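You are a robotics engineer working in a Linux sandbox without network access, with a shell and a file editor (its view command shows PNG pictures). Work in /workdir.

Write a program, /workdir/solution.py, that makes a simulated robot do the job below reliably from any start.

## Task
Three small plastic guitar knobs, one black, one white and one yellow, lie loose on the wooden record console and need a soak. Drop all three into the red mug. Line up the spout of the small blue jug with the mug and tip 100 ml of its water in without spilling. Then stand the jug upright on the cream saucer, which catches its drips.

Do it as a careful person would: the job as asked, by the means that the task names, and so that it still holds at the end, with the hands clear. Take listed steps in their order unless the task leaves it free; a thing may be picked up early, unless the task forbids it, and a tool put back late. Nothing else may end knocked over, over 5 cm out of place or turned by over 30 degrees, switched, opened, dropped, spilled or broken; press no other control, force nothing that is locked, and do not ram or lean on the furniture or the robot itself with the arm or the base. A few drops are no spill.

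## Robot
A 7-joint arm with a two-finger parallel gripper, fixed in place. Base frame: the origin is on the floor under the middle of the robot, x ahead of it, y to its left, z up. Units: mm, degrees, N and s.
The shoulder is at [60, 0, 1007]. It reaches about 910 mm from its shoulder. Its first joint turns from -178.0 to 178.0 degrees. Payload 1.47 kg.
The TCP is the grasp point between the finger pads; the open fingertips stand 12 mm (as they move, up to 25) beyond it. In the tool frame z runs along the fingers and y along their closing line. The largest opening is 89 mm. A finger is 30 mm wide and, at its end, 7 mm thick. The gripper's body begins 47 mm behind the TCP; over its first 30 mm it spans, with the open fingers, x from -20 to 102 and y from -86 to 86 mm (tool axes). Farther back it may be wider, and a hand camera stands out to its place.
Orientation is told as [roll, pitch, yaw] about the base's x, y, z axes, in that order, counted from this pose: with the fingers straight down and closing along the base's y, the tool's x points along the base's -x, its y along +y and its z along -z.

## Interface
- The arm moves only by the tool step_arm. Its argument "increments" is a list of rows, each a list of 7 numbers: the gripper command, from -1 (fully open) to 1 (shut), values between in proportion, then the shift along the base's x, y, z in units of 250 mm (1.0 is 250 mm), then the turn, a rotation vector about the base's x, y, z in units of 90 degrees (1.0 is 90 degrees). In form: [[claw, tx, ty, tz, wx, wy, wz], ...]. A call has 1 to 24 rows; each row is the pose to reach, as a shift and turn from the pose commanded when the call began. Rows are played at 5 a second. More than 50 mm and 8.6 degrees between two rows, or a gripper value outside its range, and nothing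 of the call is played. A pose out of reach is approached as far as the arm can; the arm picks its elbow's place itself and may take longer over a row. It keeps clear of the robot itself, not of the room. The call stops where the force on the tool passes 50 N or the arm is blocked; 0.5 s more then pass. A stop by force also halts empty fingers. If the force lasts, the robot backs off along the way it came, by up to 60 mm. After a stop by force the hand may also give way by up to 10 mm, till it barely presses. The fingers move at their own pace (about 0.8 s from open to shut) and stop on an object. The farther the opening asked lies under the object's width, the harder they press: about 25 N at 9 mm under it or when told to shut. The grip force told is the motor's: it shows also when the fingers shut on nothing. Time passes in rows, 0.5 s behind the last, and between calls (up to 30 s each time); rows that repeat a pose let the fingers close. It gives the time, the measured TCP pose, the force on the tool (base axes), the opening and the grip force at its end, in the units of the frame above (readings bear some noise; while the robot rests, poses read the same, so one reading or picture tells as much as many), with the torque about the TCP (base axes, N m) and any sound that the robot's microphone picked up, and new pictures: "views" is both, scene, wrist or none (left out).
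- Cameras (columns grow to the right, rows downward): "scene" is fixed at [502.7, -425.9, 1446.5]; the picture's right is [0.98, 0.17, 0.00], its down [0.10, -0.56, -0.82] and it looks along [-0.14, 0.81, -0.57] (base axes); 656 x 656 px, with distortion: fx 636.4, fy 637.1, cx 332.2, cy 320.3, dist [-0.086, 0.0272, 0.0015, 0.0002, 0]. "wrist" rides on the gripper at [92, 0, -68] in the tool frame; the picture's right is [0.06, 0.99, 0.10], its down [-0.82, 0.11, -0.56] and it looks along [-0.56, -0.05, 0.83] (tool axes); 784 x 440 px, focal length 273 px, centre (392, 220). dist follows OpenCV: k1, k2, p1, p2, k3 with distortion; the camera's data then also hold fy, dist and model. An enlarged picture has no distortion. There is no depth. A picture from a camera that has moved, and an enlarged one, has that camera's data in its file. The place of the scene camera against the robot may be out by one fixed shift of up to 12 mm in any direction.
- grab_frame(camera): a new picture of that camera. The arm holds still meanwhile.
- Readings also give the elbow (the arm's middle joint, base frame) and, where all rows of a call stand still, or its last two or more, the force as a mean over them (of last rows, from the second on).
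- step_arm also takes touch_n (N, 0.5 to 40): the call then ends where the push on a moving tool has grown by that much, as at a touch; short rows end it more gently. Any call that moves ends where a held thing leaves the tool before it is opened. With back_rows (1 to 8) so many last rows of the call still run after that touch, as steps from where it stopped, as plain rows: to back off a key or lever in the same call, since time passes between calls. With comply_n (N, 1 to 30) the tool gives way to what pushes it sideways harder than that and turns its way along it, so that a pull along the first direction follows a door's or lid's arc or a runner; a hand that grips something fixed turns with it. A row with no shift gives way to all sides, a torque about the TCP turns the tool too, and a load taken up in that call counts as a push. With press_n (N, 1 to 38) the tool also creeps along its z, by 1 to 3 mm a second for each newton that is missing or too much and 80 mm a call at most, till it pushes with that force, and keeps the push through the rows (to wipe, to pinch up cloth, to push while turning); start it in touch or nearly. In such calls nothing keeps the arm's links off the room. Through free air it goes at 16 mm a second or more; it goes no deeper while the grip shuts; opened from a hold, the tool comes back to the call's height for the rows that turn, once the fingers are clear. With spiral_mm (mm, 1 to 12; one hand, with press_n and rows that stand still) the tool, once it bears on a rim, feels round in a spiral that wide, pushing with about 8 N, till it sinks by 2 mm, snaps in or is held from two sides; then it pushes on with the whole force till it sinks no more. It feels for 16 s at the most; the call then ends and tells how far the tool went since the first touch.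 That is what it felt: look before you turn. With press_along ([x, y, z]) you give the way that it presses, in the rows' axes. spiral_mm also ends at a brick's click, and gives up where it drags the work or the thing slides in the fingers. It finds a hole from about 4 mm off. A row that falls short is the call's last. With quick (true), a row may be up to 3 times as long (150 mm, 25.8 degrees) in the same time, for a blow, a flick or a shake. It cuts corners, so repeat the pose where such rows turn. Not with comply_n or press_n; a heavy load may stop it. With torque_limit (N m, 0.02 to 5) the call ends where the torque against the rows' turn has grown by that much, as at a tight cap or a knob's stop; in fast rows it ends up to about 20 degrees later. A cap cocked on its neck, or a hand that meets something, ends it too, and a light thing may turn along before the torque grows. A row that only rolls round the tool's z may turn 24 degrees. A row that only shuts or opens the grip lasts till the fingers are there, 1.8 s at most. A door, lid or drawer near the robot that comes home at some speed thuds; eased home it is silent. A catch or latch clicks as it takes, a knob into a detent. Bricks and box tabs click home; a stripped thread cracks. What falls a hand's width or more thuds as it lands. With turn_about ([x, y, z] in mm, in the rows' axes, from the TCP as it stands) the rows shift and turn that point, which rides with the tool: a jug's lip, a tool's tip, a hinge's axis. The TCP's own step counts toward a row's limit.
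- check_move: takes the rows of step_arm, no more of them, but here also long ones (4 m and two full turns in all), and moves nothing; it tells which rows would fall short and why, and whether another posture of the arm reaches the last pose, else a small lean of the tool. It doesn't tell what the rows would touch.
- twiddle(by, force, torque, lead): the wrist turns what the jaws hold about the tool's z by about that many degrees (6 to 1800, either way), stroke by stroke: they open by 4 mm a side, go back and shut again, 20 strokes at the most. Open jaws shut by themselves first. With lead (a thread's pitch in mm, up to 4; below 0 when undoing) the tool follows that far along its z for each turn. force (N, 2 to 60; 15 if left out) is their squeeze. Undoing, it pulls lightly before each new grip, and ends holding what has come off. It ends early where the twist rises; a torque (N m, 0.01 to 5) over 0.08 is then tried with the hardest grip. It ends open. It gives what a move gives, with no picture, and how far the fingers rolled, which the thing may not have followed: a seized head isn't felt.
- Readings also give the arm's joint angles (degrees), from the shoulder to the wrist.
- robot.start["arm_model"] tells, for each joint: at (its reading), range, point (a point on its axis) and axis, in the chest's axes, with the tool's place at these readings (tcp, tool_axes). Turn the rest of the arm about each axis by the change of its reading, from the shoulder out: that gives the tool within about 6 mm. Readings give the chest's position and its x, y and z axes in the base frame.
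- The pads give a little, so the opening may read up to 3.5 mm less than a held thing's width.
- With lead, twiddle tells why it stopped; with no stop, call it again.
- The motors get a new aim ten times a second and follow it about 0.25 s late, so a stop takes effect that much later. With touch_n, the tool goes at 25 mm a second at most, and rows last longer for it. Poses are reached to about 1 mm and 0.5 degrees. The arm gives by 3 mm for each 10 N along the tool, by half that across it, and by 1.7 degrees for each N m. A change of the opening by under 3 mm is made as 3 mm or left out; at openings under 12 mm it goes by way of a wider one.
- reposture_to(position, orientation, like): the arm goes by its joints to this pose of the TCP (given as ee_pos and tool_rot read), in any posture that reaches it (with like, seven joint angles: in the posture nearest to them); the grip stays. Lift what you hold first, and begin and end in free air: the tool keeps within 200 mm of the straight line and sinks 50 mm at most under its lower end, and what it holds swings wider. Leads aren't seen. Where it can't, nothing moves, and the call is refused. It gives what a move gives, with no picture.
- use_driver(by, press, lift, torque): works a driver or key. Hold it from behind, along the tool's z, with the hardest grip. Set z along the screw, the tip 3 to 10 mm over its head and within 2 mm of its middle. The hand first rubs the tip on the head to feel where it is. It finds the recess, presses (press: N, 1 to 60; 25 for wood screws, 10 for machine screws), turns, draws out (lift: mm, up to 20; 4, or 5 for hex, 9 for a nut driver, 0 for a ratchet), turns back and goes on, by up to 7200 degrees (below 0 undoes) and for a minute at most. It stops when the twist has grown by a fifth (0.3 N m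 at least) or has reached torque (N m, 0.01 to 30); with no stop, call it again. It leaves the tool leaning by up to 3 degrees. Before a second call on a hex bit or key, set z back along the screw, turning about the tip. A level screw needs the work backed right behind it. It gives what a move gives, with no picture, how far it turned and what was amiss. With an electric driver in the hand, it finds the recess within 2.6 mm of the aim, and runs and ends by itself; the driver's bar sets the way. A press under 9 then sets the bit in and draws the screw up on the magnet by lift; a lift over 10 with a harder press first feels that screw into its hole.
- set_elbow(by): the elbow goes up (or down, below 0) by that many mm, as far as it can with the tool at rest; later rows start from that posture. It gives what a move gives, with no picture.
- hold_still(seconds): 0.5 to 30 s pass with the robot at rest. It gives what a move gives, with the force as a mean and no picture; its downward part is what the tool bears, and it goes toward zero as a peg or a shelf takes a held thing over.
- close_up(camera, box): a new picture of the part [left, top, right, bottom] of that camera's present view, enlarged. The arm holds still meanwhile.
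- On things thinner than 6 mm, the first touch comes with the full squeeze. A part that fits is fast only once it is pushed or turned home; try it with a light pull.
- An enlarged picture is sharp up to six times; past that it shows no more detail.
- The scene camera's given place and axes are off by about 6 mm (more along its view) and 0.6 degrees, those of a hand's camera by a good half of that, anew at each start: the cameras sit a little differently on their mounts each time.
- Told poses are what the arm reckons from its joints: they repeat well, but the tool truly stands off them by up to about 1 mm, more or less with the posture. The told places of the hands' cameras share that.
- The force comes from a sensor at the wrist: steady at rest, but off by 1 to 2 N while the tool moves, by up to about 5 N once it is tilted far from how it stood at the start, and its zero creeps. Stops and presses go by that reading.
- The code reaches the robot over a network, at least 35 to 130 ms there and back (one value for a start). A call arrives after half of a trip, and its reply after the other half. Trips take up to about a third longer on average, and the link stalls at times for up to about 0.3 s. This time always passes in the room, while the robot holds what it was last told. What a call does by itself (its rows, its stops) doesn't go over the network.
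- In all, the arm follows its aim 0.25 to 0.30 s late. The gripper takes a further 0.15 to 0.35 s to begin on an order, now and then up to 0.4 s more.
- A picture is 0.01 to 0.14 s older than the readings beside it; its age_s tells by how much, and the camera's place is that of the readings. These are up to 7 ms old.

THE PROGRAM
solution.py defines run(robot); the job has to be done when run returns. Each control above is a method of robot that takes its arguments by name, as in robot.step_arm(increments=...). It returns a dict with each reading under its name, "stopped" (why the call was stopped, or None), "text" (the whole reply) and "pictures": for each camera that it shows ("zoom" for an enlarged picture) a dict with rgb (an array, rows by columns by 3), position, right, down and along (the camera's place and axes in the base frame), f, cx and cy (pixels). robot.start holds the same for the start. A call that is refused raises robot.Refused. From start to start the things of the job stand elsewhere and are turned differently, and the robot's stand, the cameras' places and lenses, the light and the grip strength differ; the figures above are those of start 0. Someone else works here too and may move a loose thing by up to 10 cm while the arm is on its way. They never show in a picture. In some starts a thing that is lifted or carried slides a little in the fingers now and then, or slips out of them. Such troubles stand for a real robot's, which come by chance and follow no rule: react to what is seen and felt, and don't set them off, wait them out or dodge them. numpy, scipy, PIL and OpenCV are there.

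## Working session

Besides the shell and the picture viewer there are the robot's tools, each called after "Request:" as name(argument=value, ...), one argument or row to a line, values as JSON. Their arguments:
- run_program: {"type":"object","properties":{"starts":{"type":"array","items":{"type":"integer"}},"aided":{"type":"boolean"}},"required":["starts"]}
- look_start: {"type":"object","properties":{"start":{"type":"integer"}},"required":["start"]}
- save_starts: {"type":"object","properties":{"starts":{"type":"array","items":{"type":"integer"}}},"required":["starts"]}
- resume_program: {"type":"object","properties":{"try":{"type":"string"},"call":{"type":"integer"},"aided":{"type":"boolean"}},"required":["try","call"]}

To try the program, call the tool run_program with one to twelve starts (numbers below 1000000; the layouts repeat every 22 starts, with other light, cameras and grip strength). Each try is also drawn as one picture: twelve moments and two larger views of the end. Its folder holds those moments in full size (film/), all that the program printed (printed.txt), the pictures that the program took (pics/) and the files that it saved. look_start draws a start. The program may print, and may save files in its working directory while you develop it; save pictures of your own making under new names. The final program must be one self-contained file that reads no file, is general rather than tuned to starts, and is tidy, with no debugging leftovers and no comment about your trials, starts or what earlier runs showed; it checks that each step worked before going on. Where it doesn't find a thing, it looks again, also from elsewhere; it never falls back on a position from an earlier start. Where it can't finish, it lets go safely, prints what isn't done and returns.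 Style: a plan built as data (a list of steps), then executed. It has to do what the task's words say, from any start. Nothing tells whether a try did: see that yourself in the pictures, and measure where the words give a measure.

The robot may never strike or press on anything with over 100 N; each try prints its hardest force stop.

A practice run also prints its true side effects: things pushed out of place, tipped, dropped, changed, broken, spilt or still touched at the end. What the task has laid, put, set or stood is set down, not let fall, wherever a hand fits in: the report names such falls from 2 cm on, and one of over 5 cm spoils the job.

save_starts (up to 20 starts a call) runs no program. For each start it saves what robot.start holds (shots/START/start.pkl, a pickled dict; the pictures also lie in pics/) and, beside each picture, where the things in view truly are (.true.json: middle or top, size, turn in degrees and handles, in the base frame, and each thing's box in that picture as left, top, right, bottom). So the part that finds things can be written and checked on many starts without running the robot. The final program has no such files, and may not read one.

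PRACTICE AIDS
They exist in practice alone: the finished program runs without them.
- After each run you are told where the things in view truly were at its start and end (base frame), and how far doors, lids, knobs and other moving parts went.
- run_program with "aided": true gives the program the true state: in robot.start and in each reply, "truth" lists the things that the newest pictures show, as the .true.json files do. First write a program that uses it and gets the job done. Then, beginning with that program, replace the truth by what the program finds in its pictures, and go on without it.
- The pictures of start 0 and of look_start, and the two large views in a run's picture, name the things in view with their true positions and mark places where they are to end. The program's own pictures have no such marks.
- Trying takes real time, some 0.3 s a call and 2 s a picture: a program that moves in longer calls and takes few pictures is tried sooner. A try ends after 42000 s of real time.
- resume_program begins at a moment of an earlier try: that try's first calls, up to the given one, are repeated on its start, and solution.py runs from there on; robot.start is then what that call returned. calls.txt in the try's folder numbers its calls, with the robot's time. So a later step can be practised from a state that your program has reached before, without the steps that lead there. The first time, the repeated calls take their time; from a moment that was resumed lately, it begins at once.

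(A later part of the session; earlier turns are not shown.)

```bash
cd /workdir && cat src/40_views.py src/45_shapes.py
```

```text
# ---------------------------------------------------------------- pictures

def ramp(values, zero, one):
    return np.clip((values - zero) / (one - zero), 0, 1)


# How much each pixel looks like a material, from the logarithms of red, green and blue.
LOOKS = {
    "blue": lambda r, g, b: ramp(b - r, -0.05, 0.3),
    "bluish": lambda r, g, b: ramp(b - r, -0.5, 0.5),
    "red": lambda r, g, b: ramp(r - g, 1.0, 1.5),
    "wood": lambda r, g, b: ramp(r - g, 0.24, 0.44) * ramp(r - g, 1.4, 1.1) * ramp(g, 4.6, 4.2),
    "black": lambda r, g, b: 0.6 * g - 1.5 * r,
    "casing": lambda r, g, b: ramp(r - g, 0.42, 0.2) * ramp(g, 4.5, 4.1) * ramp(b - r, 0.35, 0.2),
    "white": lambda r, g, b: ramp(g, 4.0, 4.8) * ramp(b - g, -0.95, -0.7) * ramp(b - r, 0.2, 0.05),
    "yellow": lambda r, g, b: ramp(g - b, 0.9, 1.5) * ramp(r - g, 0.75, 0.55) * ramp(g, 3.5, 4.0),
    "water": lambda r, g, b: r - b + 0.2 * g,
}
UNSEEN = -100.0
DEPTH_CELL = 4  # pixels


class Camera:
    """Holds how a camera truly stands against its told place: a shift and a turn in its own axes."""

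    def __init__(self, name, doubt):
        self.name, self.doubt, self.error = name, doubt, np.zeros(6)


def small_move(values):
    return pose(values[:3]) @ turn(*values[3:])


def camera_frame(data):
    axes = np.stack([data["right"], data["down"], data["along"]], 1)
    return pose(data["position"], Rotation.from_matrix(axes).as_matrix())


class View:
    """One picture with its camera's data. The robot's own parts, given as balls, hide what is behind them."""

    def __init__(self, data, camera, balls):
        self.camera, self.told = camera, camera_frame(data)
        self.focal = np.array([data["f"], data.get("fy", data["f"])])
        self.middle = np.array([data["cx"], data["cy"]]) - 0.5
        self.distortion = data.get("dist")
        self.rgb = cv2.GaussianBlur(np.asarray(data["rgb"], np.float32), (0, 0), 0.8)
        self.size = np.array(self.rgb.shape[1::-1])
        self.maps = {}
        pixels = np.stack(np.meshgrid(*(np.arange(DEPTH_CELL / 2, n, DEPTH_CELL) for n in self.size)), -1)
        rays = np.dstack([(pixels - self.middle) / self.focal, np.ones(pixels.shape[:2])]) @ self.frame[:3, :3].T
        self.rays = rays / length(rays)[..., None]
        along = self.rays @ (balls[:, :3] - self.eye).T
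        inside = balls[:, 3] ** 2 + along ** 2 - length(balls[:, :3] - self.eye) ** 2
        near = along - np.sqrt(np.abs(inside))
        self.depths = np.where((inside > 0) & (near > 0), near, FAR).min(-1)

    @property
    def frame(self):
        return self.told @ small_move(self.camera.error)

    @property
    def eye(self):
        return self.frame[:3, 3]

    def behind(self, room):
        """This view, with the room hiding what is behind it too."""
        view = copy.copy(self)
        view.depths = np.minimum(self.depths, room.depths(self.eye, self.rays))
        return view

    def shows(self, points, pixels):
        cells = np.clip(pixels[..., ::-1] // DEPTH_CELL, 0, np.subtract(self.depths.shape, 1)).astype(int)
        inside = ((pixels > 2) & (pixels < self.size - 3)).all(-1)
        return inside & (length(points - self.eye) < self.depths[cells[..., 0], cells[..., 1]])

    def project(self, points):
        frame = self.frame
        local = (points - frame[:3, 3]) @ frame[:3, :3]
        x, y = (local[..., i] / np.maximum(local[..., 2], 1.0) for i in (0, 1))
        if self.distortion is not None:
            k1, k2, p1, p2, k3 = self.distortion
            x, y = np.clip(x, -2, 2), np.clip(y, -2, 2)
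            r = np.minimum(x * x + y * y, 1.2)
            radial = 1 + r * (k1 + r * (k2 + r * k3))
            x, y = (x * radial + 2 * p1 * x * y + p2 * (r + 2 * x * x),
                    y * radial + 2 * p2 * x * y + p1 * (r + 2 * y * y))
        return np.stack([x, y], -1) * self.focal + self.middle

    def scale(self, points):
        """Pixels for each mm at these points."""
        return self.focal[0] / np.maximum((points - self.eye) @ self.frame[:3, 2], 1.0)

    def read(self, look, pixels):
        """A look at these pixels; 0 outside the picture."""
        if look not in self.maps:
            self.maps[look] = np.float32(LOOKS[look](*np.moveaxis(np.log(self.rgb + 4), 2, 0)))
        return ndimage.map_coordinates(self.maps[look], [pixels[..., 1], pixels[..., 0]], order=1)

    def sample(self, look, points):
        """A look at these points in the room; UNSEEN at those that the view doesn't show."""
        pixels = self.project(points)
        return np.where(self.shows(points, pixels), self.read(look, pixels), UNSEEN)

    def colours(self, pixels):
        return cv2.remap(self.rgb, np.float32(pixels), None, cv2.INTER_CUBIC, borderMode=cv2.BORDER_REPLICATE)


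# Points that should have a look (or lack it, with a weight under 0), and a test of which ones count from an eye.
Patch = namedtuple("Patch", "look weight points counts", defaults=[None])


def match(patches, frames, views):
    """How well the views show the patches at each of the frames. What no view shows scores 0."""
    score = np.zeros(len(frames))
    for patch in patches:
        points = apply(frames, patch.points)
        total, seen = np.zeros((2,) + points.shape[:2])
        for view in views:
            values = view.sample(patch.look, points)
            shown = values > UNSEEN
            if patch.counts:
                shown &= patch.counts(patch.points, apply(np.linalg.inv(frames), [view.eye]) - patch.points)
            total += shown * (values - 0.5)
            seen += shown
        score += patch.weight * 2 * (total / (seen + 0.3)).mean(1)
    return score


def grid(*spans):
    return np.array(list(itertools.product(*(np.atleast_1d(span) for span in spans))), float)


def frames_at(points, yaws=(0.0,)):
    frames = np.tile([turn(z=yaw) for yaw in yaws], (len(points), 1, 1))
    frames[:, :3, 3] = np.repeat(points, len(yaws), axis=0)
    return frames


def best_match(patches, frames, views):
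    score = match(patches, frames, views)
    return frames[score.argmax()], score.max()


# ---------------------------------------------------------------- finding the console

USUAL_TABLE_HEIGHT = 760.0
MIXER_ROWS = -52.0 * np.arange(5)
CONSOLE_AREAS = [
    Patch("wood", 1.5, grid(np.linspace(-45, 440, 7), np.linspace(75, 420, 5), 0)),
    Patch("casing", 1.0, grid([-15, 60, 120, 215, 262], [25, -25, -130, -235], 55)),
    Patch("casing", 0.7, grid([-15, 70, 180, 300], [480, 520, 680], 130)),
    Patch("wood", 0.5, grid([330, 430], [20, -60, -250], 0)),
]
CONSOLE_DETAILS = [
    Patch("red", 0.5, grid(240, MIXER_ROWS, 67)),
    Patch("blue", 0.5, grid(196, MIXER_ROWS, 67)),
    Patch("white", 0.3, grid([0, 152], MIXER_ROWS, 67)),
    Patch("casing", 0.5, grid(np.linspace(-20, 260, 8), [30, 36], 55)),
    Patch("casing", 0.5, grid(np.linspace(-25, 90, 6), [465, 471], 130)),
]
CONSOLE_FOUND = 1.6


def settle_console(console, views):
    """Moves the console's frame in ever finer steps to where it fits the views best."""
    pivot, score = pose((170, 0, 0)), 0.0
    for step in (12, 7, 4, 2):
        span = step * np.arange(-3, 4)
        trials = console @ pivot @ frames_at(grid(span, span, 0), span / 5) @ np.linalg.inv(pivot)
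        console, score = best_match(CONSOLE_AREAS + CONSOLE_DETAILS, trials, views)
    return console, score


def find_console(views, shoulder):
    """The console's frame, tried for every way that the robot could stand before it, and its score."""
    stands = grid(np.arange(-560, -220, 35), np.arange(-200, 700, 35), -USUAL_TABLE_HEIGHT)
    frames = pose(shoulder * (1, 1, 0)) @ np.linalg.inv(frames_at(stands, np.arange(0, 360, 6)))
    best = np.argsort(-match(CONSOLE_AREAS, frames, views))[:10]
    return max((settle_console(frame, views) for frame in frames[best]), key=lambda found: found[1])


# ---------------------------------------------------------------- fitting outlines

def resample(line, count):
    line = np.array(line, float)
    run = np.concatenate([[0], np.cumsum(length(np.diff(line, axis=0)))])
    return PchipInterpolator(run, line)(np.linspace(0, run[-1], count))


def lathe(profile, rings):
    """Rings of points on a round body with a profile of (radius, height)."""
    return np.array([circle(radius, height, 120) for radius, height in resample(profile, rings)])


def strap(line, width, thickness):
    """Rings of points on a handle along a line of (x, z)."""
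    middles = np.insert(resample(line, 70), 1, 0.0, axis=1)
    along = np.gradient(middles, axis=0)
    outward = np.cross(along / length(along)[:, None], (0, 1, 0))
    section = circle(0.5, 0, 20)
    return middles[:, None] + thickness * section[:, :1] * outward[:, None] + width * section * (0, 1, 0)


def with_spout(body):
    pull = np.exp(-(azimuth(body) / 19.6) ** 2) * ramp(body[..., 2], 62, 100) ** 2
    return body + pull[..., None] * (8.6 * heading(azimuth(body)) - 0.4 * UP)


JUG_PROFILE = [(26.5, 0), (30.6, 10), (34.4, 21), (37.3, 35), (35.8, 48), (32.6, 62), (29.8, 76), (29.3, 88),
               (30.7, 96), (30.9, 98.7), (29.6, 100)]
JUG_HANDLE = [(-29.8, 81.3), (-45.2, 87.3), (-54.6, 85.7), (-63.6, 80.5), (-69.8, 71.1), (-71.1, 62.3),
              (-66.9, 51.1), (-58.4, 39.5), (-49.4, 31.4), (-35.3, 24.9)]
MUG_PROFILE = [(34.7, 0), (38, 4), (MUG_RADIUS, 50), (MUG_RADIUS, 94), (38.6, MUG_HEIGHT)]
MUG_HANDLE = [(37.5, 76), (50, 81.5), (61.5, 77), (69, 66), (71.3, 52), (65.5, 38.5), (57, 27.5), (47.5, 20), (37, 19)]
SAUCER_PROFILE = [(35, 0), (55, 6), (73.8, 16.5), (SAUCER_RADIUS, 18.5), (73.8, SAUCER_HEIGHT)]
KNOB_PROFILE = [(KNOB_RADIUS, 0), (KNOB_RADIUS, 2), (8.8, 5), (8.4, KNOB_HEIGHT - 1), (7.5, KNOB_HEIGHT)]

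Shape = namedtuple("Shape", "looks parts")
SHAPES = {
    "mug": Shape(["red", "white"], [lathe(MUG_PROFILE, 70), strap(MUG_HANDLE, 14.3, 9)]),
    "jug": Shape(["bluish"], [with_spout(lathe(JUG_PROFILE, 100)), strap(JUG_HANDLE, 12.9, 8.7)]),
    "saucer": Shape(["white"], [lathe(SAUCER_PROFILE, 40)]),
    **{f"{colour} knob": Shape([colour], [lathe(KNOB_PROFILE, 30)]) for colour in ("black", "white", "yellow")},
}


def outline(parts, frame, view):
    """Points of the parts that lie on their outline in a view, and the outward way in the picture at each."""
    rings = [view.project(apply(frame, part)) for part in parts]
    flat = np.vstack([part.reshape(-1, 2) for part in rings])
    corner, zoom = flat.min(0), 280 / np.ptp(flat, axis=0).max()
    canvas = np.zeros((300, 300), np.uint8)
    for part in rings:
        drawn = np.rint((part - corner) * zoom + 10).astype(np.int32)
        for pair in np.concatenate([drawn[:-1], drawn[1:]], 1):
            cv2.fillConvexPoly(canvas, cv2.convexHull(pair), 1)
    spots = np.vstack(cv2.findContours(canvas, cv2.RETR_LIST, cv2.CHAIN_APPROX_NONE)[0])[::7, 0]
    slopes = np.stack(np.gradient(cv2.GaussianBlur(np.float32(canvas), (0, 0), 3))[::-1], -1)[spots[:, 1], spots[:, 0]]
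    normals = -slopes / (length(slopes)[:, None] + 1e-9)
    nearest = KDTree((flat - corner) * zoom + 10).query(spots, 10)[1]
    outermost = (flat[nearest] * normals[:, None]).sum(-1).argmax(1)
    return np.vstack([part.reshape(-1, 3) for part in parts])[nearest[np.arange(len(spots)), outermost]], normals


class Edges:
    """Where a view shows the outline of a shape, within a reach of where a frame puts it."""

    def __init__(self, shape, frame, view, reach):
        points, normals = outline(shape.parts, frame, view)
        placed = apply(frame, points)
        pixels, scale = view.project(placed), view.scale(placed)
        share = np.linspace(-1, 1, 41)
        span = np.maximum(reach * scale, 2.0)[:, None, None]
        lines = pixels[:, None] + share[:, None] * span * normals[:, None]
        near, far = ((span / 20 + extra) * normals[:, None] for extra in (0.5, 2.0 + 0.3 * scale.mean()))
        inner, outer = (np.max([view.read(look, lines + side) for look in shape.looks], 0) for side in (-far, far))
        contrast = inner - outer
        strength = length(view.colours(lines + near) - view.colours(lines - near)) * contrast * (1 - 0.4 * share ** 2)
        best = np.arange(len(points)), strength.argmax(1)
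        shown = view.shows(placed, pixels) & view.shows(placed, lines[best] + far[:, 0])
        found = shown & (contrast[best] > 0.25) & (np.abs(share[best[1]]) < 1)
        self.view, self.share = view, found.mean()
        self.points, self.normals, self.pixels = points[found], normals[found], lines[best][found]
        self.doubt = 0.6 + 0.3 * scale[found]

    def misfit(self, frame):
        return ((self.view.project(apply(frame, self.points)) - self.pixels) * self.normals).sum(1) / self.doubt


def solve(misfit, doubt):
    """The values, each expected within its doubt of zero, that leave the least misfit. Outliers count little."""
    def residuals(values):
        return np.concatenate([0.5 * np.arcsinh(misfit(values * doubt)), values])

    return least_squares(residuals, np.zeros(len(doubt)), method="lm", ftol=1e-4, xtol=1e-4).x * doubt


def fit_outline(shape, frame, views, reaches, doubt=(15, 15, 0, 0, 0, 15), pivot=np.eye(4)):
    """Moves a frame about a pivot till the shape's outline fits the views. Gives it and the last edges."""
    first, back = frame @ pivot, np.linalg.inv(pivot)
    for reach in reaches:
        edges = [Edges(shape, frame, view, reach) for view in views]
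        move = solve(lambda values: np.concatenate([each.misfit(first @ small_move(values) @ back) for each in edges]),
                     np.array(doubt, float))
        frame = first @ small_move(move) @ back
    return frame, edges
```

```bash
cd /workdir && cat src/48_water.py src/50_scene.py src/60_arm.py
```

```text
# ---------------------------------------------------------------- the water in the jug

JUG_INSIDE = resample([(21, 6), (25.5, 13), (29.6, 23), (33.3, 36), (33.3, 43), (30.6, 55), (29, 62), (26.7, 76),
                       (26.3, 88), (27.7, 100)], 500)
JUG_VOLUMES = np.interp(JUG_INSIDE[:, 1], [8, 23, 27, 35, 45, 51.2, 57.1, 70, 100], [0, 25, 37, 65, 103, 129.5, 148.5, 186, 260])
# What the jug keeps at a tilt, once the flow has ended.
KEPT_VOLUMES = [4, 19, 26, 34, 59, 102, 154, 187]
KEPT_TILTS = [92, 84, 80.5, 77.7, 70.3, 61.7, 50, 40]


def tilt_that_keeps(volume):
    return np.interp(volume, KEPT_VOLUMES, KEPT_TILTS)


def water_seen(view, jug):
    """The volume in an upright jug, from the level at which the grey water meets the blue wall, or None."""
    rings = np.array([circle(radius, height, 120) for radius, height in JUG_INSIDE])
    eye = apply(np.linalg.inv(jug), view.eye)
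    shown = np.ones(rings.shape[:2], bool)
    for radius, height in JUG_INSIDE[-1:-140:-45]:
        passing = rings + (height - rings[..., 2:]) / (eye[2] - rings[..., 2:]) * (eye - rings)
        shown &= (length(passing[..., :2]) < radius - 1) & (rings[..., 2] < height)
    placed = apply(jug, rings)
    shown &= view.shows(placed, view.project(placed))
    inner, outer = (view.read("water", view.project(apply(jug, rings * (k, k, 1)))) for k in (0.988, 1.012))
    score = ((inner - outer) * shown).sum(1) / (shown.sum(1) + 10)
    return JUG_VOLUMES[score.argmax()] if score.max() > 0.15 else None


# ---------------------------------------------------------------- keeping track of the things

def facing(points, sights):
    return (sights * heading(azimuth(points))).sum(-1) / length(sights)


def outer_wall(points, sights):
    return facing(points, sights) > 0.15


def inner_wall(points, sights):
    return facing(points, sights) < -0.08


def beside_body(points, sights):
    passing = [points + (height - points[:, 2:]) / sights[..., 2:] * sights for height in range(0, 101, 20)]
    return length(np.array(passing)[..., :2]).min(0) > MUG_RADIUS + 2


def rings(*sizes, count=16):
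    return np.vstack([circle(radius, height, count) for radius, height in sizes])


KNOBS = ("black knob", "white knob", "yellow knob")
KNOB_FACE, KNOB_SURROUND = rings((4, 12), (9.5, 3), count=8), rings((22, 5), count=12)
PATCHES = {
    "mug": [Patch("red", 2.5, rings((37, 14), (37, 80)), outer_wall), Patch("white", 0.7, rings((33, 89)), inner_wall)],
    "jug": [Patch("blue", 2.0, rings((33, 26), (28, 85)), outer_wall), Patch("blue", 1.0, rings((26, 93)), inner_wall)],
    "saucer": [Patch("white", 2.0, rings((66, 15), (35, 7))), Patch("white", -1.0, rings((87, 12)))],
}
HANDLES = {name: [Patch(look, 1.0, np.insert(resample(line, 24), 1, 0.0, axis=1), beside_body)]
           for name, look, line in (("mug", "red", MUG_HANDLE), ("jug", "blue", JUG_HANDLE))}
SEARCHED_TOP = grid(np.arange(-66, 466, 6), np.arange(-60, 560, 6), 0)
THING_FOUND, THING_ABSENT = 0.7, -0.3


def likeness(name, frames, views):
    """How well the views show a thing at each of the frames: under 0 where they speak against it."""
    if name in PATCHES:
        return match(PATCHES[name], frames, views)
    total, seen = np.zeros((2, len(frames)))
    for view in views:
        face, surround = (np.sort(view.sample(name.split()[0], apply(frames, points))) for points in (KNOB_FACE, KNOB_SURROUND))
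        shown = (face[:, 3] > UNSEEN) & (surround[:, 5] > UNSEEN)
        total += shown * np.clip(4 * (face[:, -6] - surround[:, -2]) - 0.6, -1, 2.5)
        seen += shown
    return total / (seen + 0.3)


def locate(name, views, places, last=None):
    """A thing's frame, and its edges in the views that show it. It keeps its last frame if they don't speak against it."""
    frames = frames_at(places, [0.0 if last is None else azimuth(last[:3, 0])])
    scores = likeness(name, frames, views)
    frame, stayed = frames[scores.argmax()], -np.inf if last is None else likeness(name, last[None], views)[0]
    if stayed > THING_ABSENT and scores.max() < max(THING_FOUND, stayed + 0.5):
        frame = last
    elif scores.max() < THING_FOUND:
        return None, []
    shape = SHAPES[name]
    reaches = (6, 3) if name in KNOBS else (12, 5)
    fitted, edges = fit_outline(shape._replace(parts=shape.parts[:1]), frame, views, reaches, (8, 8, 0, 0, 0, 0))
    if name in HANDLES:
        turned = fitted @ frames_at([(0, 0, 0)], np.arange(0, 360, 3))
        scores = match(HANDLES[name], turned, views)
        fitted = turned[scores.argmax() if scores.max() > scores[0] + 0.1 else 0]
        fitted, edges = fit_outline(shape, fitted, views, (5, 2.5), (5, 5, 0, 0, 0, 5))
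    edges = [each for each in edges if each.share > 0.3]
    return (fitted, edges) if edges else (last if frame is last else None, [])


class Scene:
    """Knows where the console and the loose things are."""

    def __init__(self, kinematics, console):
        self.kinematics, self.console = kinematics, console
        self.watched, self.frames, self.in_sight = list(SHAPES), {}, set()

    def room(self, *without):
        things = [(name.split()[-1], frame) for name, frame in self.frames.items() if name not in without]
        return Room(self.kinematics, self.console, things)

    def places_for(self, name):
        """The places on the console's top where there is room for a thing."""
        places = apply(self.console, SEARCHED_TOP)
        room = self.room(*(set(self.frames) - self.in_sight))
        return places[room.gap(places[:, None], BULK[name.split()[-1]][0][1], top_counts=False) > -3]

    def update(self, views, names=None):
        """Finds the things anew. One that is hidden keeps its frame; one that is gone loses it."""
        self.in_sight = set()
        for name in names or self.watched:
            clear = [view.behind(self.room(name)) for view in views]
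            frame, edges = locate(name, clear, self.places_for(name), self.frames.pop(name, None))
            if frame is not None:
                self.frames[name] = frame
            if edges:
                self.in_sight.add(name)

    def lift(self, mm):
        self.console = raised(self.console, mm)
        self.frames = {name: raised(frame, mm) for name, frame in self.frames.items()}

    def calibrate(self, views):
        """Finds the cameras' errors and the console's height: those with which all views agree on the big things."""
        self.update([view for view in views if view.camera.name == "wrist"], ("mug", "jug", "saucer"))
        pairs = [(name, view.behind(self.room(name))) for name in self.frames for view in views]
        around = grid(np.arange(-36, 37, 4), np.arange(-36, 37, 4), 0)
        self.adjust([(name, edges) for name, view in pairs
                     for edges in locate(name, [view], self.frames[name][:3, 3] + around, self.frames[name])[1]])
        for reach in (4, 2.5):
            self.adjust([(name, Edges(SHAPES[name], self.frames[name], view, reach)) for name, view in pairs])
        self.console = settle_console(self.console, views)[0]

    def adjust(self, sightings):
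        cameras = list({edges.view.camera.name: edges.view.camera for _, edges in sightings}.values())
        height = self.console[2, 3] - USUAL_TABLE_HEIGHT

        def frames_for(values):
            moves = values[1:].reshape(-1, 6)
            for camera, move in zip(cameras, moves):
                camera.error = move
            return {name: frame @ small_move(move) for (name, frame), move in zip(self.frames.items(), moves[len(cameras):])}

        def misfit(values):
            frames = frames_for(values)
            return np.concatenate([edges.misfit(raised(frames[name], values[0] - height)) for name, edges in sightings])

        if sightings:
            doubts = [[10.0]] + [camera.doubt for camera in cameras] + [(20, 20, 0, 0, 0, 20)] * len(self.frames)
            values = solve(misfit, np.concatenate(doubts))
            self.frames = frames_for(values)
            self.lift(values[0] - height)


# ---------------------------------------------------------------- moving the arm

NO_BALLS = np.empty((0, 4))
CAMERA_DOUBTS = {"scene": (8, 8, 10, 0.6, 0.6, 0.6), "wrist": (2.5, 2.5, 4.5, 0.3, 0.3, 0.3)}


class Arm:
    """Moves the robot, keeps its last readings and takes its pictures."""

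    def __init__(self, robot):
        self.robot, self.kinematics = robot, Kinematics(robot.start)
        self.cameras = {name: Camera(name, doubt) for name, doubt in CAMERA_DOUBTS.items()}
        self.note(robot.start)
        self.opening, self.load = self.width, NO_BALLS
        pictures = robot.start["pictures"]
        self.mount = np.linalg.inv(self.tool) @ camera_frame(pictures["wrist"])
        self.first_views = {name: self.view(name, pictures[name]) for name in self.cameras}

    def note(self, reply):
        axes = Rotation.from_euler("xyz", reply["tool_rot"], degrees=True).as_matrix() @ FINGERS_DOWN
        self.tool = self.aim = pose(reply["ee_pos"], axes)
        self.joints, self.width = np.array(reply["joint angles"]), reply["width"]
        return reply

    def balls(self):
        """The hand and what it holds, in the tool frame."""
        return np.vstack([hand_balls(self.width, self.mount), self.load])

    def view(self, name, data):
        balls = hand_balls(self.width, self.mount)
        balls = moved_balls(self.tool, balls[:-1] if name == "wrist" else balls) + (0, 0, 0, 3)
        links = np.column_stack([self.kinematics.arm_balls(self.joints), ARM_RADII])
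        return View(data, self.cameras[name], np.vstack([balls, links]))

    def picture(self, name):
        return self.view(name, self.robot.grab_frame(camera=name)["pictures"][name])

    def close_up(self, whole, points):
        """An enlarged picture of the part of a whole, present view that holds the points."""
        pixels = np.clip(whole.project(points), 0, whole.size - 1)
        box = np.concatenate([pixels.min(0), pixels.max(0) + 1]).astype(int).tolist()
        return self.view(whole.camera.name, self.robot.close_up(camera=whole.camera.name, box=box)["pictures"]["zoom"])

    def play(self, rows, **options):
        """Goes through the poses, five a second. Tells why it ended early, or None."""
        for part in np.array_split(rows, -(-len(rows) // 24)):
            claw = np.full(len(part), np.clip(1 - 2 * self.opening / MAX_OPENING, -1, 1))
            shifts = (part[:, :3, 3] - self.aim[:3, 3]) / 250
            twists = Rotation.from_matrix(part[:, :3, :3] @ self.aim[:3, :3].T).as_rotvec(degrees=True) / 90
            increments = np.column_stack([claw, shifts, twists]).tolist()
            stopped = self.note(self.robot.step_arm(increments=increments, **options))["stopped"]
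            if stopped:
                return stopped
            if distance(self.tool, part[-1]) > 6 or angle_between(self.tool, part[-1]) > 3:
                raise Trouble("the arm fell short of its aim")
            self.aim = blend(part[-1], self.tool, 2)[0]
        return None

    def move(self, *poses, mm=14.0, degrees=5.0):
        """Goes in straight lines through the poses, by so much in each row at most."""
        stopped = self.play(densify([self.aim, *poses], mm, degrees))
        if stopped:
            raise Trouble(f"the arm stopped: {stopped}")

    def feel(self, goal, newtons=3.0, mm=4.0):
        """Goes slowly toward a pose, and tells whether a touch ended the move."""
        return self.play(densify([self.aim, goal], mm, 2.0), touch_n=newtons) is not None

    def grip(self, opening):
        self.opening = opening
        self.play(np.array([self.aim, self.aim]))

    def force(self, seconds=1.0):
        return np.array(self.robot.hold_still(seconds=seconds)["mean force"])

    def swing(self, joints):
        """Goes by the joints to a posture."""
        tool = self.kinematics.forward(joints)[0]
        angles = Rotation.from_matrix(tool[:3, :3] @ FINGERS_DOWN).as_euler("xyz", degrees=True)
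        reply = self.robot.reposture_to(position=tool[:3, 3].tolist(), orientation=angles.tolist(), like=joints.tolist())
        if self.note(reply)["stopped"]:
            raise Trouble(f"the arm stopped: {reply['stopped']}")
```

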